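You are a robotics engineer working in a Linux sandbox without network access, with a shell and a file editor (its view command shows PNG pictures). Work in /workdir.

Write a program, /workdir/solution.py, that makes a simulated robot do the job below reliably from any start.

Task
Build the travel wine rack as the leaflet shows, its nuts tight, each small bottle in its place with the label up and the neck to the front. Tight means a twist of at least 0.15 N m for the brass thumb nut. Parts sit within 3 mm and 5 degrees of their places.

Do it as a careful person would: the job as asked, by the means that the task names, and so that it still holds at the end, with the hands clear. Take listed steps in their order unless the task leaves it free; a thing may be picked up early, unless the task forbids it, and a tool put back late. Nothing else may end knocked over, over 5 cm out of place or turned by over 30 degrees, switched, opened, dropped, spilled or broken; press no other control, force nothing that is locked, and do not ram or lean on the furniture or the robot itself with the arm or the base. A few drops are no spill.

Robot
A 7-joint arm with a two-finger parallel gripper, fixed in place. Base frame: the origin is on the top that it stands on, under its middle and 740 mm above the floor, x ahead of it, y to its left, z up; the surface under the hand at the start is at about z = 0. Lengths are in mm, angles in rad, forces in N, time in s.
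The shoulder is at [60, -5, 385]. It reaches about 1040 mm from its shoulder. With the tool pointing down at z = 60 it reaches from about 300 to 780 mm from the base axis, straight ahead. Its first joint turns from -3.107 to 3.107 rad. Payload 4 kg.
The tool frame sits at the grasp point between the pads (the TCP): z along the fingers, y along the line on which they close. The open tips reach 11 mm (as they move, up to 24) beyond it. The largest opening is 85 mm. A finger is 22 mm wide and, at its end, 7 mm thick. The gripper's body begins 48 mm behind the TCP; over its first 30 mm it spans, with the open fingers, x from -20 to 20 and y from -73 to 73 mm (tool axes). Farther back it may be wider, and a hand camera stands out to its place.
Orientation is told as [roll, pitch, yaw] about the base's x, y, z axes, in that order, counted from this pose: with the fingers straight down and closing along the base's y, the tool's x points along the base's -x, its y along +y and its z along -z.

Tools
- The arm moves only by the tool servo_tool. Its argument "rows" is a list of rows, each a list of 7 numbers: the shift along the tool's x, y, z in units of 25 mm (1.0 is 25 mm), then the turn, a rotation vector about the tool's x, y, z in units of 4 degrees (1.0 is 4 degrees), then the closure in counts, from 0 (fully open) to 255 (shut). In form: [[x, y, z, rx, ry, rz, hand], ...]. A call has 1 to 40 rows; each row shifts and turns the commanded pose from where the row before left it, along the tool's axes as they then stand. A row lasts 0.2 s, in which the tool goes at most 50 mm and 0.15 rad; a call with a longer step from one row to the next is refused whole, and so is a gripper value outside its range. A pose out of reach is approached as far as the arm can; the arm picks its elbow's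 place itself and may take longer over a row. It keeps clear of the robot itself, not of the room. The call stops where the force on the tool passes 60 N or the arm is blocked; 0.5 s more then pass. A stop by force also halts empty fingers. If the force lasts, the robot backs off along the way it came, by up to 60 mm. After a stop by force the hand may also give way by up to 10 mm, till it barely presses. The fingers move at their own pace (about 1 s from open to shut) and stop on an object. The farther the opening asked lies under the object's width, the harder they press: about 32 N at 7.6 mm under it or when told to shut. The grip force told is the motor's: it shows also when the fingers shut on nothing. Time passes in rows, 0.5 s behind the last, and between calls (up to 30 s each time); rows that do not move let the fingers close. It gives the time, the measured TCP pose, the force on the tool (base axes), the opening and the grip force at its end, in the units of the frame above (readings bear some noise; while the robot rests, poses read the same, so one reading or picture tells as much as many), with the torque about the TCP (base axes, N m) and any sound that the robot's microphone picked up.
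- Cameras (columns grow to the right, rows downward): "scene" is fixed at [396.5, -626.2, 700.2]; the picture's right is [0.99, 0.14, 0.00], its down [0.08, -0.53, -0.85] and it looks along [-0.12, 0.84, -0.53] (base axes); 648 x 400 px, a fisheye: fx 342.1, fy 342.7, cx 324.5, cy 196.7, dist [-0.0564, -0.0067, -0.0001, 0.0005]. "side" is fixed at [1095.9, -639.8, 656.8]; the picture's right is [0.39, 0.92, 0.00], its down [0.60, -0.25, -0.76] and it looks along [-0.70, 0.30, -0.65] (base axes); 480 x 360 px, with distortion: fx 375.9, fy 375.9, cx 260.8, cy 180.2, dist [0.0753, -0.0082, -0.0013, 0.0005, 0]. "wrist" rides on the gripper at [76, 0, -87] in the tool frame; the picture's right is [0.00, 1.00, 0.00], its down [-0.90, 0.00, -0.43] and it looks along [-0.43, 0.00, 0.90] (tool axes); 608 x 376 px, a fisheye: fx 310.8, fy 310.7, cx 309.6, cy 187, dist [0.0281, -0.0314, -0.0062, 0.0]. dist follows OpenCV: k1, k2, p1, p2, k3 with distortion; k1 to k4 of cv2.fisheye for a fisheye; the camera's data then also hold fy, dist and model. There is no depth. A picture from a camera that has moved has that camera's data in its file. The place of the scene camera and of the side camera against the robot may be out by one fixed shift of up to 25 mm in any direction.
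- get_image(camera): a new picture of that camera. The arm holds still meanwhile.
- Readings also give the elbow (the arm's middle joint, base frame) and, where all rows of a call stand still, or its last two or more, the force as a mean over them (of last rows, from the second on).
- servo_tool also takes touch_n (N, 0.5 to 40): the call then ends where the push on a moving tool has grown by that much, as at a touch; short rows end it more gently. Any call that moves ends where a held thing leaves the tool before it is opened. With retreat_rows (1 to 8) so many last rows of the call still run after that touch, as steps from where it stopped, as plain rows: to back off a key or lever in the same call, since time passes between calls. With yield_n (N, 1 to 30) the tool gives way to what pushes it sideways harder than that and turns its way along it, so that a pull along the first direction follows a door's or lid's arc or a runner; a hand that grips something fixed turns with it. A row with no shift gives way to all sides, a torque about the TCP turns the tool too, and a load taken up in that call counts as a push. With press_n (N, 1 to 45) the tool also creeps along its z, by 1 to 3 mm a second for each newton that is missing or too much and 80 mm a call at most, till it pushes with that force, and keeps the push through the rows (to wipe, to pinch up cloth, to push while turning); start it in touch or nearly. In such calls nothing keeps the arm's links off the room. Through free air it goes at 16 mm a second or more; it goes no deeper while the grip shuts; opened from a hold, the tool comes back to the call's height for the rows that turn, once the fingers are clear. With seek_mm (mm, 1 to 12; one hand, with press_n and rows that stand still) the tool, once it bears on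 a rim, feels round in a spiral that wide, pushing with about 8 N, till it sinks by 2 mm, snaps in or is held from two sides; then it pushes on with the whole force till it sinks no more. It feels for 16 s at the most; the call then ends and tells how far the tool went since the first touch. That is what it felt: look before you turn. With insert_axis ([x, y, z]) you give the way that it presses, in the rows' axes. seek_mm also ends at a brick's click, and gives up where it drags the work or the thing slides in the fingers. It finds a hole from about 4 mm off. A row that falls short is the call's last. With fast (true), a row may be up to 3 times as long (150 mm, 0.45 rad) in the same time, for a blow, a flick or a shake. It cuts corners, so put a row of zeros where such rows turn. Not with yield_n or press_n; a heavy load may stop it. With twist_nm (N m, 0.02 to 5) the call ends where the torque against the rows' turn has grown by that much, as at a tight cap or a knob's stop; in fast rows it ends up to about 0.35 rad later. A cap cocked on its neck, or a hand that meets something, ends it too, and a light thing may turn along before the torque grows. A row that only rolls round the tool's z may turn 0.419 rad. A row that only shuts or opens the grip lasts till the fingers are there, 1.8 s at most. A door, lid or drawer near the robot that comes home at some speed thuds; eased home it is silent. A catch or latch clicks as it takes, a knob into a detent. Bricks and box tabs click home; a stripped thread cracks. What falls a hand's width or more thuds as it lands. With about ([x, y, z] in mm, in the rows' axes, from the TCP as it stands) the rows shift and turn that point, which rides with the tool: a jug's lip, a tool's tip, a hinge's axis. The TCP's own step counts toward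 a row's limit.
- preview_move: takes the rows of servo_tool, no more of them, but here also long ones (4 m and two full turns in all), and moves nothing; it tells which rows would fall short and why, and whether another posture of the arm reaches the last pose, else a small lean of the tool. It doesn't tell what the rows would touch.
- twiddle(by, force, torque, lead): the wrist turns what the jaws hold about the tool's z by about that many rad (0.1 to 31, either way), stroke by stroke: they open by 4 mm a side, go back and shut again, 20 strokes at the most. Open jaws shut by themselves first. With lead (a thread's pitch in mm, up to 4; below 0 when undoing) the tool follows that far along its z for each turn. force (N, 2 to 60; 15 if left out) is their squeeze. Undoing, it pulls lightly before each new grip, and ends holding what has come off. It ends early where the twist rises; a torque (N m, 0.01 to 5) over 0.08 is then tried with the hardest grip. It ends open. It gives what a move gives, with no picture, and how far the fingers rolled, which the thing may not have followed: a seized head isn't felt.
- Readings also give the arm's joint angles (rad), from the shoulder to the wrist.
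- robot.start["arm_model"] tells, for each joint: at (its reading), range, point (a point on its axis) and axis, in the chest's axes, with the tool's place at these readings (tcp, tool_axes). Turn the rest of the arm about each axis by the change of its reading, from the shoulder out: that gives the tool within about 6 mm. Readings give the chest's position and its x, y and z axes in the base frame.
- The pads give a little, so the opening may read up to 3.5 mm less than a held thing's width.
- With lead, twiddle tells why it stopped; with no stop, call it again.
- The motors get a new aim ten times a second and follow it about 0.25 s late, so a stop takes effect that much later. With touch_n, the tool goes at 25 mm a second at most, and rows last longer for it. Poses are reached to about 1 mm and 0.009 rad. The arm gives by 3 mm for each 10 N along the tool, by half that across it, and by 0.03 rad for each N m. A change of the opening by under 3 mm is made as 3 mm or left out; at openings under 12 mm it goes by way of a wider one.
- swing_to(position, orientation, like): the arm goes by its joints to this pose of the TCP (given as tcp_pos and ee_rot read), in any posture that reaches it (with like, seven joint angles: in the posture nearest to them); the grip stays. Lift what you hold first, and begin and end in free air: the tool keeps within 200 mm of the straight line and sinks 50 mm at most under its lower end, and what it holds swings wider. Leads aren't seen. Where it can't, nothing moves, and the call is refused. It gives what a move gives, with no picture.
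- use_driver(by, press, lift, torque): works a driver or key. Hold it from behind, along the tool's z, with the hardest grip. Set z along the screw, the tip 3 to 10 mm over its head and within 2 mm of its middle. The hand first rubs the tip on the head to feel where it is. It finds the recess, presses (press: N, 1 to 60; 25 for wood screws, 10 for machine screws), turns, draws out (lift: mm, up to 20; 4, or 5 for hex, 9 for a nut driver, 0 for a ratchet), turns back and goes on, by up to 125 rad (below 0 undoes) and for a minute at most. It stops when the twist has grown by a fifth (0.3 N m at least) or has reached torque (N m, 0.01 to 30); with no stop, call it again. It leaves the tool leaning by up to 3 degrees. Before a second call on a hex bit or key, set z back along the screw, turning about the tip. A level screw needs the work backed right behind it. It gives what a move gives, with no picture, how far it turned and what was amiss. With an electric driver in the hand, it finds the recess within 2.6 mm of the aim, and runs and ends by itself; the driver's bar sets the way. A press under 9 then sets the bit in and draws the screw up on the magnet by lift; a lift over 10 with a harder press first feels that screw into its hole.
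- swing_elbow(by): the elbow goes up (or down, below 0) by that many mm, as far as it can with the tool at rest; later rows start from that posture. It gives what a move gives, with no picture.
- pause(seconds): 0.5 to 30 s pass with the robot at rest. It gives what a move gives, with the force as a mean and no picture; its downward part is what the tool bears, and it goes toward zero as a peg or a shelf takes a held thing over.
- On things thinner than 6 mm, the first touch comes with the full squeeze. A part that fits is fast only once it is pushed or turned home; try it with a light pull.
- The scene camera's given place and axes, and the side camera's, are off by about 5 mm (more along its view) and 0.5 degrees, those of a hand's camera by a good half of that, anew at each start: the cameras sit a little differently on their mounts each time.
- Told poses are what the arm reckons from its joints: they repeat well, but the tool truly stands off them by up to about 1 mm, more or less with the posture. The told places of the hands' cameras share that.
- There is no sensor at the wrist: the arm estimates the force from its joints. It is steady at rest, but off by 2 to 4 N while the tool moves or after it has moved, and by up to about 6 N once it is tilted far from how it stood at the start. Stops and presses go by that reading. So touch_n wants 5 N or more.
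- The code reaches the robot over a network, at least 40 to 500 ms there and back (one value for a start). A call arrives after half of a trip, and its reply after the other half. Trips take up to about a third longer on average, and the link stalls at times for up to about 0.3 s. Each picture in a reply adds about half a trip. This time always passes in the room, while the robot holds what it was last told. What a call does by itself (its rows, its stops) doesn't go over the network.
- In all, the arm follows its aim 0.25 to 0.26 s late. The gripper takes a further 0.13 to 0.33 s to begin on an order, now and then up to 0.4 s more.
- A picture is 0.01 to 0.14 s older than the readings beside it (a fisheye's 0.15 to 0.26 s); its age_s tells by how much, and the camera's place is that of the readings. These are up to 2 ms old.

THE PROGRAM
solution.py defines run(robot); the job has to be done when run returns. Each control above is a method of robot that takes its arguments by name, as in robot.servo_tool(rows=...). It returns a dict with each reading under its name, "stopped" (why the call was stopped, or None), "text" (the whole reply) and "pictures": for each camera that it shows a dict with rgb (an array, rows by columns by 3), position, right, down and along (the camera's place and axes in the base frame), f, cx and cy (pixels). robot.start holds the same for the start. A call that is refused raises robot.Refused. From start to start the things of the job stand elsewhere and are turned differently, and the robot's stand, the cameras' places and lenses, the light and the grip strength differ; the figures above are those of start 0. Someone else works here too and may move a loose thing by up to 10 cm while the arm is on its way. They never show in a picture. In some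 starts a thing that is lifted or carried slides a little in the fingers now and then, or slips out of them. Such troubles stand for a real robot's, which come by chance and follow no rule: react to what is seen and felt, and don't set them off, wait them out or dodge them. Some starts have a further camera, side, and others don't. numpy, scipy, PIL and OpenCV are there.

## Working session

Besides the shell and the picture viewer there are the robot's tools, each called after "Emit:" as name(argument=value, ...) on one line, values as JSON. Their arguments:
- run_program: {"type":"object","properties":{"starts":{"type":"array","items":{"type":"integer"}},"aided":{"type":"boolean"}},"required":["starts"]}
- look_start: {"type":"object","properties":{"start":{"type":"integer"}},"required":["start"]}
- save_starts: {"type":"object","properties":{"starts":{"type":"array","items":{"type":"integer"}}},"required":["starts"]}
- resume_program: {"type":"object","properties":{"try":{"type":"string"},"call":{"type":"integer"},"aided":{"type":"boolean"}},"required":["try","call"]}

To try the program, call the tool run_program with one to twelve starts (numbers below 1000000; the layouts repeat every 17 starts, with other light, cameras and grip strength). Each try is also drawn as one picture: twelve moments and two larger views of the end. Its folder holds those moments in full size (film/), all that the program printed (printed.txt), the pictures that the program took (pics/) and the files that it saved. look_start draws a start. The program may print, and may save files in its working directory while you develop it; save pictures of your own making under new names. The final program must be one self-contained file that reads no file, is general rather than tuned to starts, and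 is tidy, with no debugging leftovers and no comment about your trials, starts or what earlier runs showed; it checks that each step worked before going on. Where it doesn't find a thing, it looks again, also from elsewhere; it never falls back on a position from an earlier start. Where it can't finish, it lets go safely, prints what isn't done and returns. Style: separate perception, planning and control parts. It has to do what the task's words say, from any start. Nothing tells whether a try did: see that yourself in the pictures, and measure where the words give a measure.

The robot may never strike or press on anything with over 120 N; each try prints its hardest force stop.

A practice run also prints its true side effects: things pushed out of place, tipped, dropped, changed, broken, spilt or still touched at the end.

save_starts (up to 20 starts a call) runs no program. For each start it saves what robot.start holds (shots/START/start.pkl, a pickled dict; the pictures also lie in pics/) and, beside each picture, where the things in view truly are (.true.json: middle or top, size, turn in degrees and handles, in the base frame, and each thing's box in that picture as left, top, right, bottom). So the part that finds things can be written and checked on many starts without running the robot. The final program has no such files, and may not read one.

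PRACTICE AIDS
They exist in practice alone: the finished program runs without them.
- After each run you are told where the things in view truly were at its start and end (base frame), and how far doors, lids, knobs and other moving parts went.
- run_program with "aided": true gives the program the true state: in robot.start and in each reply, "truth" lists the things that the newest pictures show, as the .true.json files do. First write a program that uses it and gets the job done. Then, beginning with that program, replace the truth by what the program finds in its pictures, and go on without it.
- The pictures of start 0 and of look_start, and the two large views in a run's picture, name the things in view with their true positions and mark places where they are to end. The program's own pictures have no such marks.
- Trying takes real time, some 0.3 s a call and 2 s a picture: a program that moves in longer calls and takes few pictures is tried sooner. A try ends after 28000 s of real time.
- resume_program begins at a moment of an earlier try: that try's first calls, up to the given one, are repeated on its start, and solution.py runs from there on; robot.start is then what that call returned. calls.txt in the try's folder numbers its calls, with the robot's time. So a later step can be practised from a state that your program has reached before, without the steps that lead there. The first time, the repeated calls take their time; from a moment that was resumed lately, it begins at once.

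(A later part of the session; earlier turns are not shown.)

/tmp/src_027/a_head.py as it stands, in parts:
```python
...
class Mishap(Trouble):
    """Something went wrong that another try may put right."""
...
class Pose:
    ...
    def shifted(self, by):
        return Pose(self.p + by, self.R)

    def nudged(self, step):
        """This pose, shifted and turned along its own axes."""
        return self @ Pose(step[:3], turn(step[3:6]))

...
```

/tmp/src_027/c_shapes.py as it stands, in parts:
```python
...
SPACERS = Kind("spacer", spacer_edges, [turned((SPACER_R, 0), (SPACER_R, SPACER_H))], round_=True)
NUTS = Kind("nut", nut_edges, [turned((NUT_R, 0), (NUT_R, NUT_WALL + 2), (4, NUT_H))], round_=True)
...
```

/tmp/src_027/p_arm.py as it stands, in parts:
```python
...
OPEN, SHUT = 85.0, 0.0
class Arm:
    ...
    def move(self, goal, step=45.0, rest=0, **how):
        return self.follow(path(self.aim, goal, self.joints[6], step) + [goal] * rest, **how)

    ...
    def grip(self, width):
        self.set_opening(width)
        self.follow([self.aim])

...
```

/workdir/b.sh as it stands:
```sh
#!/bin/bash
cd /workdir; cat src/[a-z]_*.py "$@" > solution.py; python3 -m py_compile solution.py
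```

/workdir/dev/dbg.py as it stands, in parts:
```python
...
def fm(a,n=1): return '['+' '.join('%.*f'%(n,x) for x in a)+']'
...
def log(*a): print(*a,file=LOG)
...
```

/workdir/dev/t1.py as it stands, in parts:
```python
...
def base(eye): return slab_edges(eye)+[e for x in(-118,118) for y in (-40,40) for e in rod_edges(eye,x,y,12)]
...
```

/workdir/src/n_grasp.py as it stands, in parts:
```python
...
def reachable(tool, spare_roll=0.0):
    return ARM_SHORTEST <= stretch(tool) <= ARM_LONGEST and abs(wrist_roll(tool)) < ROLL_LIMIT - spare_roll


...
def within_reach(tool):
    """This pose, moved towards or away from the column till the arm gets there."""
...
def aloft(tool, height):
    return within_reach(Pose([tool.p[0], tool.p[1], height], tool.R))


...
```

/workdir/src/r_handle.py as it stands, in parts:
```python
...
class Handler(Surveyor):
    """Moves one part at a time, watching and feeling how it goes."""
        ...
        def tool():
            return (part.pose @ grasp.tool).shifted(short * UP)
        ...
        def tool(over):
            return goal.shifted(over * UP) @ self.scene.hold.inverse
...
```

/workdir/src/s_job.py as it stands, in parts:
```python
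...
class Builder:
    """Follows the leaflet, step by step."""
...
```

```bash
cd /workdir && cat src/b_cam.py src/c_shapes.py src/d_fit.py
```

```text
# =============================================================================
# Perception: pictures
# =============================================================================
def told_camera(picture):
    u, _, vt = np.linalg.svd(np.array([picture[k] for k in ("right", "down", "along")], float).T)
    return Pose(picture["position"], u @ vt)


class View:
    """One picture of the wrist camera, with the tool's pose when it was taken
    and the camera's mount, which is its pose in the tool frame."""

    def __init__(self, picture, tool, opening, mount):
        self.rgb = np.ascontiguousarray(picture["rgb"][..., :3])
        self.focal = np.array([picture["f"], picture.get("fy", picture["f"])], float)
        self.centre = np.array([picture["cx"], picture["cy"]], float)
        self.dist = np.array(picture.get("dist", [0, 0, 0, 0]), float)
        self.tool, self.opening = tool, opening
        self.remount(mount)
        r, g, b = np.moveaxis(self.rgb.astype(np.float32), 2, 0)
        self.channels = np.dstack([(r + 2 * g + b) / 4, r - g, (r + g) / 2 - b])
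        self.free = self._lens_mask() & ~self.covered([tool(h) for h in finger_hulls(opening)], 4)

    def remount(self, mount):
        self.mount, self.camera = mount, self.tool @ mount

    def _stretch(self, angle):
        return 1 + sum(k * angle ** (2 * i + 2) for i, k in enumerate(self.dist))

    def project(self, points):
        q = (np.asarray(points, float) - self.camera.p) @ self.camera.R
        radius = np.maximum(np.hypot(q[..., 0], q[..., 1]), 1e-9)
        angle = np.minimum(np.arctan2(radius, q[..., 2]), 1.3)
        return self.centre + self.focal * q[..., :2] * (angle * self._stretch(angle) / radius)[..., None]

    def rays(self, pixels):
        q = (np.asarray(pixels, float) - self.centre) / self.focal
        radius = np.maximum(np.hypot(q[..., 0], q[..., 1]), 1e-9)
        angle = radius
        for _ in range(8):
            angle = radius / self._stretch(angle)
        local = np.concatenate([q * (np.sin(angle) / radius)[..., None], np.cos(angle)[..., None]], -1)
        return local @ self.camera.R.T

    def on_level(self, pixels, z):
        rays = self.rays(pixels)
        return self.camera.p + rays * ((z - self.camera.p[2]) / rays[..., 2])[..., None]

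    def _lens_mask(self):
        rows, cols = np.indices(self.rgb.shape[:2])
        mask = np.hypot(cols - self.centre[0], rows - self.centre[1]) < 0.98 * self.focal[0]
        mask[:3] = mask[-3:] = False
        mask[:, :3] = mask[:, -3:] = False
        return mask

    def covered(self, hulls, margin=2):
        """The pixels behind which these convex point sets stand."""
        mask = np.zeros(self.rgb.shape[:2], np.uint8)
        for hull in hulls:
            pixels = self.project(hull).astype(np.float32)
            cv2.fillConvexPoly(mask, np.round(cv2.convexHull(pixels)).astype(np.int32), 1)
        return cv2.dilate(mask, np.ones((2 * margin + 1,) * 2, np.uint8)) > 0

    def sample(self, image, pixels):
        flat = pixels.reshape(-1, pixels.shape[-2], 2).astype(np.float32)
        values = cv2.remap(image, flat[..., 0], flat[..., 1], cv2.INTER_LINEAR, borderMode=cv2.BORDER_REPLICATE)
        return values.reshape(pixels.shape[:-1] + image.shape[2:])

    @staticmethod
    def inside(mask, pixels):
        col, row = np.moveaxis(np.round(pixels).astype(int), -1, 0)
        within = (col >= 0) & (col < mask.shape[1]) & (row >= 0) & (row < mask.shape[0])
        return within & mask[np.clip(row, 0, mask.shape[0] - 1), np.clip(col, 0, mask.shape[1] - 1)]


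# =============================================================================
# Perception: the outlines that the parts show to an eye, in their own frames
# =============================================================================
ROD_FEET = box((-ROD_X, ROD_X), (-ROD_Y, ROD_Y), (0,))
LYING = Pose(R=[[0, 0, 1], [0, -1, 0], [1, 0, 0]])


class Edge:
    """A curve of a part.  `out` points away from the part, where it is a border."""

    def __init__(self, points, out=None, weight=1.0, tag=""):
        self.points, self.weight, self.tag = np.asarray(points, float), weight, tag
        self.out = np.zeros_like(self.points) + (0 if out is None else out)


def line(a, b, spacing=2.0):
    count = max(3, int(np.linalg.norm(np.subtract(b, a)) / spacing))
    return np.linspace(a, b, count)


def grazing(eye, radius):
    """The bearing of an eye from the z axis, and half the arc it sees of a cylinder."""
    return np.arctan2(eye[1], eye[0]), np.arccos(min(1.0, radius / max(np.hypot(eye[0], eye[1]), 1e-6)))


def flanks(eye, radius, low, high, spacing=1.5, **how):
    """The two side lines of a cylinder round the z axis."""
    bearing, half = grazing(eye, radius)
    if half < 0.5:
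        return []
    return [Edge(line(low * UP, high * UP, spacing) + radius * out, out, **how)
            for out in spokes(bearing - half, bearing + half, 2)]


def rim(radius, z, first=0.0, last=2 * np.pi, border=1.0, spacing=1.2, **how):
    out = spokes(first, last, max(5, int(radius * (last - first) / spacing)))
    return Edge(radius * out + z * UP, border * out, **how)


def near_rim(eye, radius, z, share=0.85, **how):
    bearing, half = grazing(eye, radius)
    return [rim(radius, z, bearing - share * half, bearing + share * half, **how)] if half > 0.5 else []


def placed(edges, pose):
    return [Edge(pose(e.points), e.out @ pose.R.T, e.weight, e.tag) for e in edges]


def rod_edges(eye, low=SLAB[2] + 3, spacing=2.0):
    bearing, _ = grazing(eye, ROD_R)
    tip = rim(ROD_R - 0.3, ROD_TOP - 0.3, bearing + 1.8, bearing + 2 * np.pi - 1.8, spacing=0.8, tag="tip")
    return flanks(eye, ROD_R, low, ROD_TOP - 1, spacing, tag="rod") + [tip]


def stub_edges(eye):
    """What stands out of an upper rail of a rod."""
    return rod_edges(eye, NUT_Z + 0.5, 0.8) + near_rim(eye, HOLE_R, NUT_Z, spacing=0.8, tag="hole")


def base_edges(eye):
    x, y, z = SLAB * [0.5, 0.5, 1]
    edges = []
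    for s in (-1, 1):
        edges.append(Edge(line([4 - x, s * y, z], [x - 4, s * y, z], 3), [0, s, 0], tag="slab"))
        edges.append(Edge(line([s * x, 4 - y, z], [s * x, y - 4, z], 3), [s, 0, 0], tag="slab"))
    for foot in ROD_FEET:
        edges += placed(rod_edges(eye - foot), Pose(foot))
    return edges


def rail_top(x):
    """The height of a rail's top along it."""
    across = np.abs(x - CRADLE_PITCH * np.clip(np.round(x / CRADLE_PITCH), -1, 1))
    hollow = np.sqrt(np.maximum(CRADLE_R ** 2 - across ** 2, 0)) - CRADLE_R + CRADLE_DEPTH
    return RAIL[2] - np.maximum(hollow, 0)


def rail_edges(eye):
    x, y, z = RAIL * [0.5, 0.5, 1]
    xs = np.linspace(2 - x, x - 2, 130)
    lip = np.sqrt(CRADLE_R ** 2 - (CRADLE_R - CRADLE_DEPTH) ** 2)
    top_seen = eye[2] - z > 0.25 * abs(eye[1])
    edges = []
    for s in (-1, 1):
        top = np.column_stack([xs, np.full(len(xs), s * y), rail_top(xs)])
        if s * eye[1] > y + 0.05 * eye[2]:
            edges.append(Edge(top, weight=0.5, tag="ridge") if top_seen else Edge(top, UP, tag="ridge"))
            edges.append(Edge(line([2 - x, s * y, 0], [x - 2, s * y, 0]), -UP, 0.5, "foot"))
            if not top_seen:
                edges += [Edge(line([end, s * y, 2], [end, s * y, z - 2], 1), [end, 0, 0], tag="end") for end in (-x, x)]
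        elif top_seen:
            edges.append(Edge(top, [0, s, 0], tag="top"))
        if top_seen:
            if s * eye[0] < x:
                edges.append(Edge(line([s * x, 1.5 - y, z], [s * x, y - 1.5, z], 1.5), [s, 0, 0], tag="end"))
            edges += placed([rim(HOLE_R, z, border=0, weight=1.5, tag="hole")], Pose([s * ROD_X, 0, 0]))
            for middle in (-CRADLE_PITCH, 0, CRADLE_PITCH):
                at = middle + s * lip
                edges.append(Edge(line([at, 1.5 - y, z], [at, y - 1.5, z], 1.5), tag="lip"))
    return edges


def tube_end(eye, radius, bore, z, facing):
    """An end of a tube round the z axis, which faces up (1) or down (-1)."""
    bearing, half = grazing(eye, radius)
    if facing * (eye[2] - z) < 0.2 * np.hypot(eye[0], eye[1]):
        return [Edge(edge.points, facing * UP, 0.8, "foot") for edge in near_rim(eye, radius, z)]
    return [rim(radius, z, bearing + half, bearing + 2 * np.pi - half, tag="top"),
            rim(bore, z, border=0, weight=0.4, tag="bore")]


def spacer_edges(eye):
    return (flanks(eye, SPACER_R, 1.5, SPACER_H - 1.5, tag="flank")
            + tube_end(eye, SPACER_R, BORE_R, 0.2, -1) + tube_end(eye, SPACER_R, BORE_R, SPACER_H - 0.2, 1))


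def nut_edges(eye):
    edges = flanks(eye, NUT_R, 1.5, NUT_WALL - 1, 1.2, tag="flank") + tube_end(eye, NUT_R, HOLE_R, 0.3, -1)
    radii = np.array([NUT_R, NUT_R, NUT_H - NUT_WALL])
    sight = (eye - NUT_WALL * UP) / radii
    distance = np.linalg.norm(sight)
    side = unit(np.cross(sight, UP + 1e-6))
    over = np.cross(side, sight / distance)
    arc = spokes(-0.05, np.pi + 0.05, 28)
    out = arc[:, :1] * side + arc[:, 1:2] * over
    dome = sight / distance ** 2 + out * np.sqrt(1 - distance ** -2)
    return edges + [Edge(dome * radii + NUT_WALL * UP, out, tag="dome")]


def bottle_edges(eye):
    """Worked out with the bottle stood on its foot, its label towards x."""
    eye = LYING.inverse(eye)
    bearing, half = grazing(eye, BOTTLE_R)
    edges = flanks(eye, BOTTLE_R, 4 - BOTTLE_HALF, SHOULDER_X, 3, weight=0.5, tag="body")
    edges += flanks(eye, CAP_R, CAP_X + 2, BOTTLE_HALF - 2, 2, tag="cap")
    edges += near_rim(eye, CAP_R, CAP_X, 0.7, border=0, tag="collar")
    edges += near_rim(eye, CAP_R, BOTTLE_HALF, 0.7, border=0, tag="crown")
    edges += near_rim(eye, BOTTLE_R - 0.5, -BOTTLE_HALF, 0.7, border=0, weight=0.4, spacing=2, tag="heel")
    first, last = max(0.08 - LABEL_ARC, bearing - 0.85 * half), min(LABEL_ARC - 0.08, bearing + 0.85 * half)
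    if last > first + 0.2:
        edges += [rim(BOTTLE_R, at, first, last, 0, 1.5, tag="label%d" % i) for i, at in enumerate(LABEL_X)]
    for side in (-LABEL_ARC, LABEL_ARC):
        if abs(wrap(side - bearing)) < 0.8 * half:
            seam = line((LABEL_X[0] + 2) * UP, (LABEL_X[1] - 2) * UP, 3)
            edges.append(Edge(seam + BOTTLE_R * spokes(side, side, 1), tag="seam"))
    return placed(edges, LYING)


def rail_hulls():
    x, y, z = RAIL * [0.5, 0.5, 1]
    hulls = [box((-x, x), (-y, y), (0, z - CRADLE_DEPTH))]
    for low, high in ((-x, -89), (-47, -21), (21, 47), (89, x)):
        hulls.append(np.vstack([box((low, high), (-y, y), (z,)),
                                box((max(low - 13, -x), min(high + 13, x)), (-y, y), (z - CRADLE_DEPTH,))]))
    return hulls


class Kind:
    """A kind of part: its outline, its bulk, the height of its origin over what it
    rests on, and the angle by which it turns as its ends shift by a millimetre."""

    def __init__(self, name, outline, hulls, rest=0.0, round_=False):
        self.name, self.outline, self.rest = name, outline, rest
        self.upright, self.inside = self, Pose()
        self.solids = [Solid(hull) for hull in hulls]
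        self.corners = np.vstack(hulls)
        self.swing = 0.0 if round_ else 1 / self.corners[:, 0].max()
        self.cores = np.array([hull.mean(0) for hull in hulls])
        self.skin = np.vstack([solid.skin(5.0) for solid in self.solids])
        self.bounds = Solid(box(*zip(self.corners.min(0), self.corners.max(0))))

    def toppled(self, turning, rest):
        """The same thing on its side, with the origin in its middle and x along it."""
        inside = Pose(R=turning) @ Pose(-self.bounds.corners.mean(0))
        kind = Kind("fallen " + self.name, lambda eye: placed(self.outline(inside.inverse(eye)), inside),
                    [inside(solid.corners) for solid in self.solids], rest)
        kind.upright, kind.inside = self, inside
        return kind


BASE = Kind("base", base_edges, [box((-SLAB[0] / 2, SLAB[0] / 2), (-SLAB[1] / 2, SLAB[1] / 2), (0, SLAB[2]))]
            + [turned((ROD_R, SLAB[2]), (ROD_R, ROD_TOP)) + foot for foot in ROD_FEET])
RAILS = Kind("rail", rail_edges, rail_hulls())
SPACERS = Kind("spacer", spacer_edges, [turned((SPACER_R, 0), (SPACER_R, SPACER_H))], round_=True)
NUTS = Kind("nut", nut_edges, [turned((NUT_R, 0), (NUT_R, NUT_WALL + 2), (4, NUT_H))], round_=True)
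BOTTLES = Kind("bottle", bottle_edges,
               [LYING(turned((BOTTLE_R, -BOTTLE_HALF), (BOTTLE_R, SHOULDER_X), (21, 37), (CAP_R, 48))),
                LYING(turned((CAP_R, 48), (CAP_R, BOTTLE_HALF)))], BOTTLE_R)
ROUND = (SPACERS, NUTS)
FALLEN = {RAILS: RAILS.toppled(turn([-np.pi / 2, 0, 0]), RAIL[1] / 2),
          SPACERS: SPACERS.toppled(LYING.R, SPACER_R), NUTS: NUTS.toppled(LYING.R, NUT_R)}


class Part:
    """One thing on the bench."""

    def __init__(self, kind, pose, colour=None, views=()):
        self.kind, self.pose, self.colour, self.views = kind, pose, colour, views
        self.fitted, self.slack = False, kind is NUTS

    def __str__(self):
        return " ".join(filter(None, (self.colour, self.kind.name)))

    @property
    def fallen(self):
        return self.kind is not self.kind.upright

    def overlaps(self, other):
        return min(a.clearance(b.pose(b.kind.cores)) for a, b in ((self, other), (other, self))) < 3

    def clearance(self, points, enough=15.0):
        """How near these points come to the part, up to `enough`."""
        local = self.pose.inverse(points)
        local = local[self.kind.bounds.distance(local) < enough]
        return min(solid.distance(local).min(initial=enough) for solid in self.kind.solids)

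    def hides(self, eye, points):
        """Which of these points the part hides from an eye."""
        sight = points - eye
        ends = self.pose.inverse(points - 4 * sight / np.linalg.norm(sight, axis=1, keepdims=True))
        eye = self.pose.inverse(eye)
        hidden = self.kind.bounds.crosses(eye, ends, 1.0)
        if hidden.any():
            hidden[hidden] = np.any([solid.crosses(eye, ends[hidden], 1.0) for solid in self.kind.solids], 0)
        return hidden

# =============================================================================
# Perception: fitting an outline to pictures
# =============================================================================
PROFILE_STEP = 0.5


class Probes:
    """Edge strength across a part's predicted outline in one picture."""

    def __init__(self, view, edges, pose, reach, in_the_way=()):
        self.offsets = np.arange(-reach, reach + 0.01, PROFILE_STEP)
        across = np.arange(-reach - 0.5, reach + 0.51, PROFILE_STEP)
        parts = []
        every = pose(np.vstack([edge.points for edge in edges]))
        hidden = sum((other.hides(view.camera.p, every) for other in in_the_way), np.zeros(len(every))) > 0
        for edge, unseen in zip(edges, np.split(hidden, np.cumsum([len(edge.points) for edge in edges]))):
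            world = pose(edge.points)
            pixels = view.project(world)
            along = np.gradient(pixels, axis=0)
            length = np.maximum(np.linalg.norm(along, axis=1), 1e-6)
            normal = along[:, ::-1] * [1, -1] / length[:, None]
            seen = ~unseen & view.inside(view.free, pixels + 2 * normal) & view.inside(view.free, pixels - 2 * normal)
            if seen.sum() < 3:
                continue
            profile = view.sample(view.channels, pixels[:, None] + across[:, None] * normal[:, None])
            slope = ndimage.uniform_filter1d(profile[:, 2:] - profile[:, :-2], 3, axis=0, mode="nearest")
            outward = np.sign(((view.project(world + 0.1 * edge.out @ pose.R.T) - pixels) * normal).sum(1))
            weight = edge.weight * np.minimum(length / 2, 1)
            columns = (edge.points, pixels, normal, outward, weight, np.linalg.norm(slope, axis=2),
                       np.full(len(pixels), edge.tag))
            parts.append([column[seen] for column in columns])
        self.count = sum(len(part[0]) for part in parts)
        if not self.count:
            return
        (self.points, self.pixels, self.normal, self.outward, self.weight, self.strength,
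         self.tags) = (np.concatenate(column) for column in zip(*parts))
        sizes = np.array([1e-2] * 3 + [1e-4] * 3)
        self.slopes = np.column_stack([
            ((view.project(pose.nudged(step)(self.points)) - self.pixels) * self.normal).sum(1) / size
            for step, size in zip(np.diag(sizes), sizes)] + [self.outward])
        seen = view.camera.inverse @ pose
        shifts = self.slopes[:, :3] @ seen.R.T
        turns = self.slopes[:, 3:6] @ seen.R.T + np.cross(seen.p, shifts)
        self.slopes = np.hstack([self.slopes, -shifts, -turns])

    def support(self, steps):
        """How well the picture bears out the outline after each of these steps."""
        index = np.round((steps @ self.slopes[:, :6].T - self.offsets[0]) / PROFILE_STEP).astype(int)
        level = self.strength / (self.strength + 8.0)
        level = np.pad(level - level.mean(1, keepdims=True), ((0, 0), (1, 1)))
        return level[np.arange(self.count), np.clip(index + 1, 0, level.shape[1] - 1)] @ self.weight

    def peaks(self, spread):
        """The offset and the strength of the likeliest edge on each probe."""
        s = self.strength
        is_peak = (s[:, 1:-1] >= s[:, :-2]) & (s[:, 1:-1] > s[:, 2:])
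        merit = is_peak * s[:, 1:-1] * np.exp(-0.5 * (self.offsets[1:-1] / spread) ** 2)
        best, rows = merit.argmax(1) + 1, np.arange(self.count)
        a, b, c = s[rows, best - 1], s[rows, best], s[rows, best + 1]
        fine = np.clip(0.5 * (a - c) / np.minimum(a - 2 * b + c, -1e-6), -0.5, 0.5)
        return self.offsets[best] + PROFILE_STEP * fine, b * (merit.max(1) > 0)


class Fit:
    """A pose, the share of the outline that was found there, and in how many views."""

    def __init__(self, pose, quality=0.0, views=0, doubt=np.full(6, np.inf), shares=None):
        self.pose, self.quality, self.views, self.doubt, self.shares = pose, quality, views, doubt, shares or {}


def fit_outline(shape, views, pose, slack, search=None, in_the_way=(), mount_slack=np.zeros(6)):
    """Fits a part's pose to the edges in some pictures.

    shape(eye) gives its outline, `slack` how far each of its six coordinates is
    trusted, and `search` how far to try each of them first.  The outline may look
    a little too wide or too narrow all round.  With `mount_slack`, the camera's
    mount is fitted too, and the views take the new one.
    """
    def probe(at, reach):
        found = [Probes(view, shape(at.inverse(view.camera.p)), at, reach, in_the_way) for view in views]
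        return [probes for probes in found if probes.count]

    if search is not None:
        pose = search_outline(probe, pose, np.asarray(search, float))
    prior, prior_mount, bloom = pose, views[0].mount, 0.0
    firmness = 1 / np.maximum(np.hstack([slack, 0.5, mount_slack]), 1e-6) ** 2
    for spread in (9.0, 7.0, 5.0, 3.0) * bool(np.any(mount_slack)) + (2.0, 1.5, 1.2, 1.0, 1.0):
        probes = probe(pose, max(4.0, 2 * spread))
        if not probes:
            return Fit(pose)
        offset, strength = np.concatenate([p.peaks(spread + 0.5) for p in probes], axis=1)
        slopes = np.concatenate([p.slopes for p in probes])
        weight = np.concatenate([p.weight for p in probes])
        home = np.hstack([pose.step_to(prior), 0, views[0].mount.step_to(prior_mount)])
        step = bloom * np.eye(13)[6]
        for _ in range(4):
            miss = offset - slopes @ step
            trust = weight * strength ** 2 / (strength ** 2 + 36) / (1 + (2 * miss / spread) ** 2) ** 2
            normal = (slopes.T * trust) @ slopes + np.diag(firmness)
            step = np.linalg.solve(normal, (slopes.T * trust) @ offset + firmness * home)
        pose, bloom = pose.nudged(step), step[6]
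        if np.any(mount_slack):
            for view in views:
                view.remount(view.mount.nudged(step[7:]))
    found = (np.abs(miss) < 0.9) & (strength > 3)
    tags = np.concatenate([p.tags for p in probes])
    shares = {tag: found[tags == tag].mean() for tag in set(tags)}
    return Fit(pose, found @ weight / max(weight.sum(), 15), len(probes), np.sqrt(np.diag(np.linalg.inv(normal)))[:6], shares)


def search_outline(probe, pose, search):
    """The best of a grid of poses round a guess, coarsely and then finely."""
    for _ in range(2):
        probes = probe(pose, 1.0)
        if not probes:
            break
        rates = np.percentile(np.abs(np.concatenate([p.slopes[:, :6] for p in probes])), 90, axis=0)
        spans = search * rates
        grain = max(1.0, (np.prod(2 * spans[spans > 0.5] + 1) / 4000) ** (1 / max(1, (spans > 0.5).sum())))
        counts = np.round(spans / grain).astype(int)
        axes = [np.linspace(-s, s, 2 * n + 1) if n else [0.0] for s, n in zip(search, counts)]
        steps = np.stack(np.meshgrid(*axes), -1).reshape(-1, 6)
        support = 0
        for p in probe(pose, np.ceil(min(45, np.linalg.norm(spans) + 3))):
            p.strength = ndimage.maximum_filter1d(p.strength, 2 * int(grain - 0.01) + 1, axis=1)
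            support = support + p.support(steps)
        pose = pose.nudged(steps[np.argmax(support)])
        search = np.minimum(search, (grain + 1.5) / np.maximum(rates, 1e-6))
    return pose
```

```bash
cd /workdir && cat > dev/e23.py <<'EOF'


TRIES=10
LEFT={SPACERS:2,NUTS:2}; RNG=[None]
_take=Handler.take
def _dtake(h,m):
    _take(h,m); k=m.part.kind; a=h.arm
    if RNG[0] is None: RNG[0]=np.random.default_rng(int(abs(h.scene.base.pose.p[0])*100))
    r=RNG[0]
    if LEFT.get(k,0)>0 and not getattr(m.part,'saved',False):
        LEFT[k]-=1
        top=aloft(a.aim,r.uniform(130,230) if k is SPACERS else r.uniform(200,245))
        a.move(top); ang=r.uniform(0,6.28)
        top=top.shifted(r.uniform(3,8)*np.array([np.cos(ang),np.sin(ang),0]))
        s=r.uniform(0,.26) if k is SPACERS else r.uniform(.2,.7)
        top=min((top.nudged([0,0,0,0,q,0]) for q in (-s,s)),key=lambda t:-t.R[2,0])
        if not reachable(top): top=within_reach(top)
        a.move(top,rest=3)
        a.grip(45); a.grip(SHUT); log('== DROP',k.name,fm(a.tool.p),'c%d'%NC[0])
        raise Mishap('dropped')
Handler.take=_dtake
def _dtighten(h,nut): nut.slack=False
Handler.tighten=_dtighten
_survey=Builder.survey
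def _dsurvey(b):
    _survey(b); b.steps.pop()
Builder.survey=_dsurvey
EOF
./b.sh dev/dbg.py dev/e23.py
```

```text
(no output)
```

Emit:
run_program(starts=[201,206,208,213], aided=true)

```text
start 201: the program ran to its end; ended at 2169 s after 1159 calls; force stops 0; side effects: tr knob was dropped, not set down; tr spacer was dropped, not set down; tr knob was dropped, not set down; tr spacer was dropped, not set down; picture: runs/028_start201/film.png
truly, at the start (base frame, mm): marble rack base middle [452.0, -214.0, 68.0], turned -74.0 degrees; small green-labelled bottle middle [27.0, -258.0, 30.0], turned 172.0 degrees; small red-labelled bottle middle [100.0, -265.0, 30.0], turned -8.0 degrees; small blue-labelled bottle middle [173.0, -279.0, 30.0], turned 172.0 degrees; walnut rail middle [108.0, -406.0, 20.0], turned -8.0 degrees; brass spacer middle [249.0, -218.0, 31.0], turned -8.0 degrees; walnut rail middle [100.0, -460.0, 20.0], turned -8.0 degrees; brass spacer middle [242.0, -267.0, 31.0], turned -8.0 degrees; small white-labelled bottle middle [883.0, -270.0, 30.0], turned 0.0 degrees; small purple-labelled bottle middle [809.0, -274.0, 30.0], turned -180.0 degrees; small yellow-labelled bottle middle [735.0, -270.0, 30.0], turned 0.0 degrees; walnut rail middle [781.0, -409.0, 20.0], turned 0.0 degrees; brass spacer middle [669.0, -202.0, 31.0], turned 0.0 degrees; walnut rail middle [781.0, -463.0, 20.0], turned 0.0 degrees; brass spacer middle [669.0, -252.0, 31.0], turned 0.0 degrees; brass thumb nut middle [234.0, -317.0, 16.0], turned -8.0 degrees
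truly, at the end (base frame, mm): marble rack base middle [452.0, -214.0, 68.0], turned -74.0 degrees; small green-labelled bottle middle [27.0, -258.0, 30.0], turned 172.0 degrees; small red-labelled bottle middle [399.0, -159.0, 59.0], turned 106.0 degrees; small blue-labelled bottle middle [436.0, -289.0, 59.0], turned 106.0 degrees; walnut rail middle [415.0, -225.0, 31.0], turned -74.0 degrees; brass spacer middle [460.0, -89.0, 72.0], turned -37.0 degrees; walnut rail middle [491.0, -203.0, 31.0], turned -74.0 degrees; brass spacer middle [382.0, -112.0, 72.0], turned -7.0 degrees; small white-labelled bottle middle [418.0, -224.0, 59.0], turned 106.0 degrees; small purple-labelled bottle middle [175.0, -272.0, 30.0], turned -8.0 degrees; small yellow-labelled bottle middle [101.0, -265.0, 30.0], turned -8.0 degrees; walnut rail middle [491.0, -203.0, 113.0], turned 106.0 degrees; brass spacer middle [447.0, -338.0, 72.0], turned 98.0 degrees; walnut rail middle [415.0, -224.0, 113.0], turned 106.0 degrees; brass spacer middle [524.0, -316.0, 72.0], turned -172.0 degrees; brass thumb nut middle [459.0, -89.0, 145.0], turned -97.0 degrees
Trying again: dropped.
Trying again: dropped.
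Trying again: dropped.
Trying again: dropped.
Trying again: stopped in row 5: the held thing left the tool; the commanded pose is now the measured one.
Trying again: stopped in row 4: the held thing left the tool; the commanded pose is now the measured one.
The rack is built.

start 206: the program ran to its end; ended at 2275 s after 1179 calls; force stops 0; side effects: none; picture: runs/028_start206/film.png
truly, at the start (base frame, mm): marble rack base middle [428.0, -220.0, 68.0], turned 88.0 degrees; small green-labelled bottle middle [-83.0, -279.0, 30.0], turned 178.0 degrees; small red-labelled bottle middle [-8.0, -277.0, 30.0], turned -2.0 degrees; small blue-labelled bottle middle [65.0, -283.0, 30.0], turned 178.0 degrees; walnut rail middle [16.0, -417.0, 20.0], turned -2.0 degrees; brass spacer middle [133.0, -213.0, 31.0], turned -2.0 degrees; walnut rail middle [14.0, -471.0, 20.0], turned -2.0 degrees; brass spacer middle [132.0, -263.0, 31.0], turned -2.0 degrees; small white-labelled bottle middle [783.0, -270.0, 30.0], turned 0.0 degrees; small purple-labelled bottle middle [709.0, -274.0, 30.0], turned 180.0 degrees; small yellow-labelled bottle middle [635.0, -270.0, 30.0], turned 0.0 degrees; walnut rail middle [681.0, -409.0, 20.0], turned 0.0 degrees; brass spacer middle [569.0, -202.0, 31.0], turned 0.0 degrees; walnut rail middle [681.0, -463.0, 20.0], turned 0.0 degrees; brass spacer middle [569.0, -252.0, 31.0], turned 0.0 degrees; brass thumb nut middle [131.0, -313.0, 16.0], turned -2.0 degrees
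truly, at the end (base frame, mm): marble rack base middle [429.0, -220.0, 68.0], turned 88.0 degrees; small green-labelled bottle middle [-82.0, -279.0, 30.0], turned 178.0 degrees; small red-labelled bottle middle [461.0, -289.0, 59.0], turned -92.0 degrees; small blue-labelled bottle middle [469.0, -154.0, 59.0], turned -92.0 degrees; walnut rail middle [469.0, -222.0, 31.0], turned 88.0 degrees; brass spacer middle [384.0, -336.0, 72.0], turned -7.0 degrees; walnut rail middle [388.0, -219.0, 31.0], turned 88.0 degrees; brass spacer middle [465.0, -339.0, 72.0], turned -6.0 degrees; small white-labelled bottle middle [466.0, -221.0, 59.0], turned -92.0 degrees; small purple-labelled bottle middle [709.0, -274.0, 30.0], turned 180.0 degrees; small yellow-labelled bottle middle [-8.0, -278.0, 30.0], turned -2.0 degrees; walnut rail middle [388.0, -219.0, 113.0], turned 88.0 degrees; brass spacer middle [391.0, -101.0, 72.0], turned -129.0 degrees; walnut rail middle [468.0, -221.0, 113.0], turned 88.0 degrees; brass spacer middle [471.0, -103.0, 72.0], turned -47.0 degrees; brass thumb nut middle [385.0, -337.0, 145.0], turned 67.0 degrees
Trying again: dropped.
Trying again: dropped.
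Trying again: stopped in row 11: the held thing left the tool; the commanded pose is now the measured one.
Trying again: dropped.
Trying again: the nut is not where it was.
Trying again: dropped.
The rack is built.

start 208: the program ran to its end; ended at 2333 s after 1125 calls; force stops 0; side effects: none; picture: runs/028_start208/film.png
truly, at the start (base frame, mm): marble rack base middle [353.0, 113.0, 68.0], turned 45.0 degrees; small green-labelled bottle middle [118.0, -278.0, 30.0], turned -132.0 degrees; small red-labelled bottle middle [165.0, -221.0, 30.0], turned 48.0 degrees; small blue-labelled bottle middle [218.0, -169.0, 30.0], turned -132.0 degrees; walnut rail middle [286.0, -294.0, 20.0], turned 48.0 degrees; brass spacer middle [209.0, -72.0, 31.0], turned 48.0 degrees; walnut rail middle [326.0, -331.0, 20.0], turned 48.0 degrees; brass spacer middle [246.0, -106.0, 31.0], turned 48.0 degrees; small white-labelled bottle middle [709.0, 328.0, 30.0], turned 45.0 degrees; small purple-labelled bottle middle [660.0, 272.0, 30.0], turned -135.0 degrees; small yellow-labelled bottle middle [604.0, 223.0, 30.0], turned 45.0 degrees; walnut rail middle [735.0, 157.0, 20.0], turned 45.0 degrees; brass spacer middle [510.0, 224.0, 31.0], turned 45.0 degrees; walnut rail middle [774.0, 119.0, 20.0], turned 45.0 degrees; brass spacer middle [545.0, 189.0, 31.0], turned 45.0 degrees; brass thumb nut middle [283.0, -139.0, 16.0], turned 48.0 degrees
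truly, at the end (base frame, mm): marble rack base middle [353.0, 113.0, 68.0], turned 45.0 degrees; small green-labelled bottle middle [118.0, -278.0, 30.0], turned -132.0 degrees; small red-labelled bottle middle [331.0, 39.0, 59.0], turned -135.0 degrees; small blue-labelled bottle middle [428.0, 134.0, 59.0], turned -135.0 degrees; walnut rail middle [381.0, 85.0, 113.0], turned -135.0 degrees; brass spacer middle [241.0, 58.0, 72.0], turned 91.0 degrees; walnut rail middle [324.0, 141.0, 113.0], turned -135.0 degrees; brass spacer middle [298.0, 1.0, 72.0], turned 83.0 degrees; small white-labelled bottle middle [380.0, 86.0, 59.0], turned -135.0 degrees; small purple-labelled bottle middle [662.0, 272.0, 30.0], turned -134.0 degrees; small yellow-labelled bottle middle [711.0, 327.0, 30.0], turned 45.0 degrees; walnut rail middle [324.0, 142.0, 31.0], turned 45.0 degrees; brass spacer middle [464.0, 169.0, 72.0], turned -69.0 degrees; walnut rail middle [381.0, 85.0, 31.0], turned -135.0 degrees; brass spacer middle [407.0, 225.0, 72.0], turned 157.0 degrees; brass thumb nut middle [241.0, 58.0, 145.0], turned 66.0 degrees
Trying again: dropped.
Trying again: dropped.
Trying again: the fingers met something beside the fallen spacer.
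Trying again: the fallen spacer is not where it was.
Trying again: the fingers met something beside the fallen spacer.
Trying again: dropped.
Trying again: dropped.
The rack is built.

start 213: the program ran to its end; ended at 2257 s after 1207 calls; force stops 0; side effects: none; picture: runs/028_start213/film.png
truly, at the start (base frame, mm): marble rack base middle [387.0, -255.0, 68.0], turned 64.0 degrees; small green-labelled bottle middle [-62.0, -279.0, 30.0], turned 178.0 degrees; small red-labelled bottle middle [13.0, -278.0, 30.0], turned -2.0 degrees; small blue-labelled bottle middle [86.0, -285.0, 30.0], turned 178.0 degrees; walnut rail middle [35.0, -418.0, 20.0], turned -2.0 degrees; brass spacer middle [155.0, -216.0, 31.0], turned -2.0 degrees; walnut rail middle [33.0, -472.0, 20.0], turned -2.0 degrees; brass spacer middle [153.0, -266.0, 31.0], turned -2.0 degrees; small white-labelled bottle middle [783.0, -270.0, 30.0], turned 0.0 degrees; small purple-labelled bottle middle [709.0, -274.0, 30.0], turned -180.0 degrees; small yellow-labelled bottle middle [635.0, -270.0, 30.0], turned 0.0 degrees; walnut rail middle [681.0, -409.0, 20.0], turned 0.0 degrees; brass spacer middle [569.0, -202.0, 31.0], turned 0.0 degrees; walnut rail middle [681.0, -463.0, 20.0], turned 0.0 degrees; brass spacer middle [569.0, -252.0, 31.0], turned 0.0 degrees; brass thumb nut middle [151.0, -316.0, 16.0], turned -2.0 degrees
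truly, at the end (base frame, mm): marble rack base middle [387.0, -255.0, 68.0], turned 64.0 degrees; small green-labelled bottle middle [-62.0, -279.0, 30.0], turned 178.0 degrees; small red-labelled bottle middle [389.0, -331.0, 59.0], turned -116.0 degrees; small blue-labelled bottle middle [451.0, -210.0, 59.0], turned -116.0 degrees; walnut rail middle [422.0, -272.0, 31.0], turned 63.0 degrees; brass spacer middle [369.0, -379.0, 72.0], turned -33.0 degrees; walnut rail middle [350.0, -237.0, 31.0], turned 64.0 degrees; brass spacer middle [403.0, -131.0, 72.0], turned -96.0 degrees; small white-labelled bottle middle [421.0, -272.0, 59.0], turned -116.0 degrees; small purple-labelled bottle middle [709.0, -274.0, 30.0], turned -180.0 degrees; small yellow-labelled bottle middle [636.0, -270.0, 30.0], turned -1.0 degrees; walnut rail middle [351.0, -237.0, 113.0], turned 64.0 degrees; brass spacer middle [298.0, -342.0, 72.0], turned -169.0 degrees; walnut rail middle [422.0, -272.0, 113.0], turned 64.0 degrees; brass spacer middle [475.0, -167.0, 72.0], turned -139.0 degrees; brass thumb nut middle [475.0, -167.0, 145.0], turned -139.0 degrees
Trying again: stopped in row 5: the held thing left the tool; the commanded pose is now the measured one.
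Trying again: dropped.
Trying again: stopped in row 5: the held thing left the tool; the commanded pose is now the measured one.
Trying again: dropped.
Trying again: stopped in row 4: the held thing left the tool; the commanded pose is now the measured one.
Trying again: dropped.
Trying again: dropped.
Trying again: stopped in row 5: the held thing left the tool; the commanded pose is now the measured one.
The rack is built.
```

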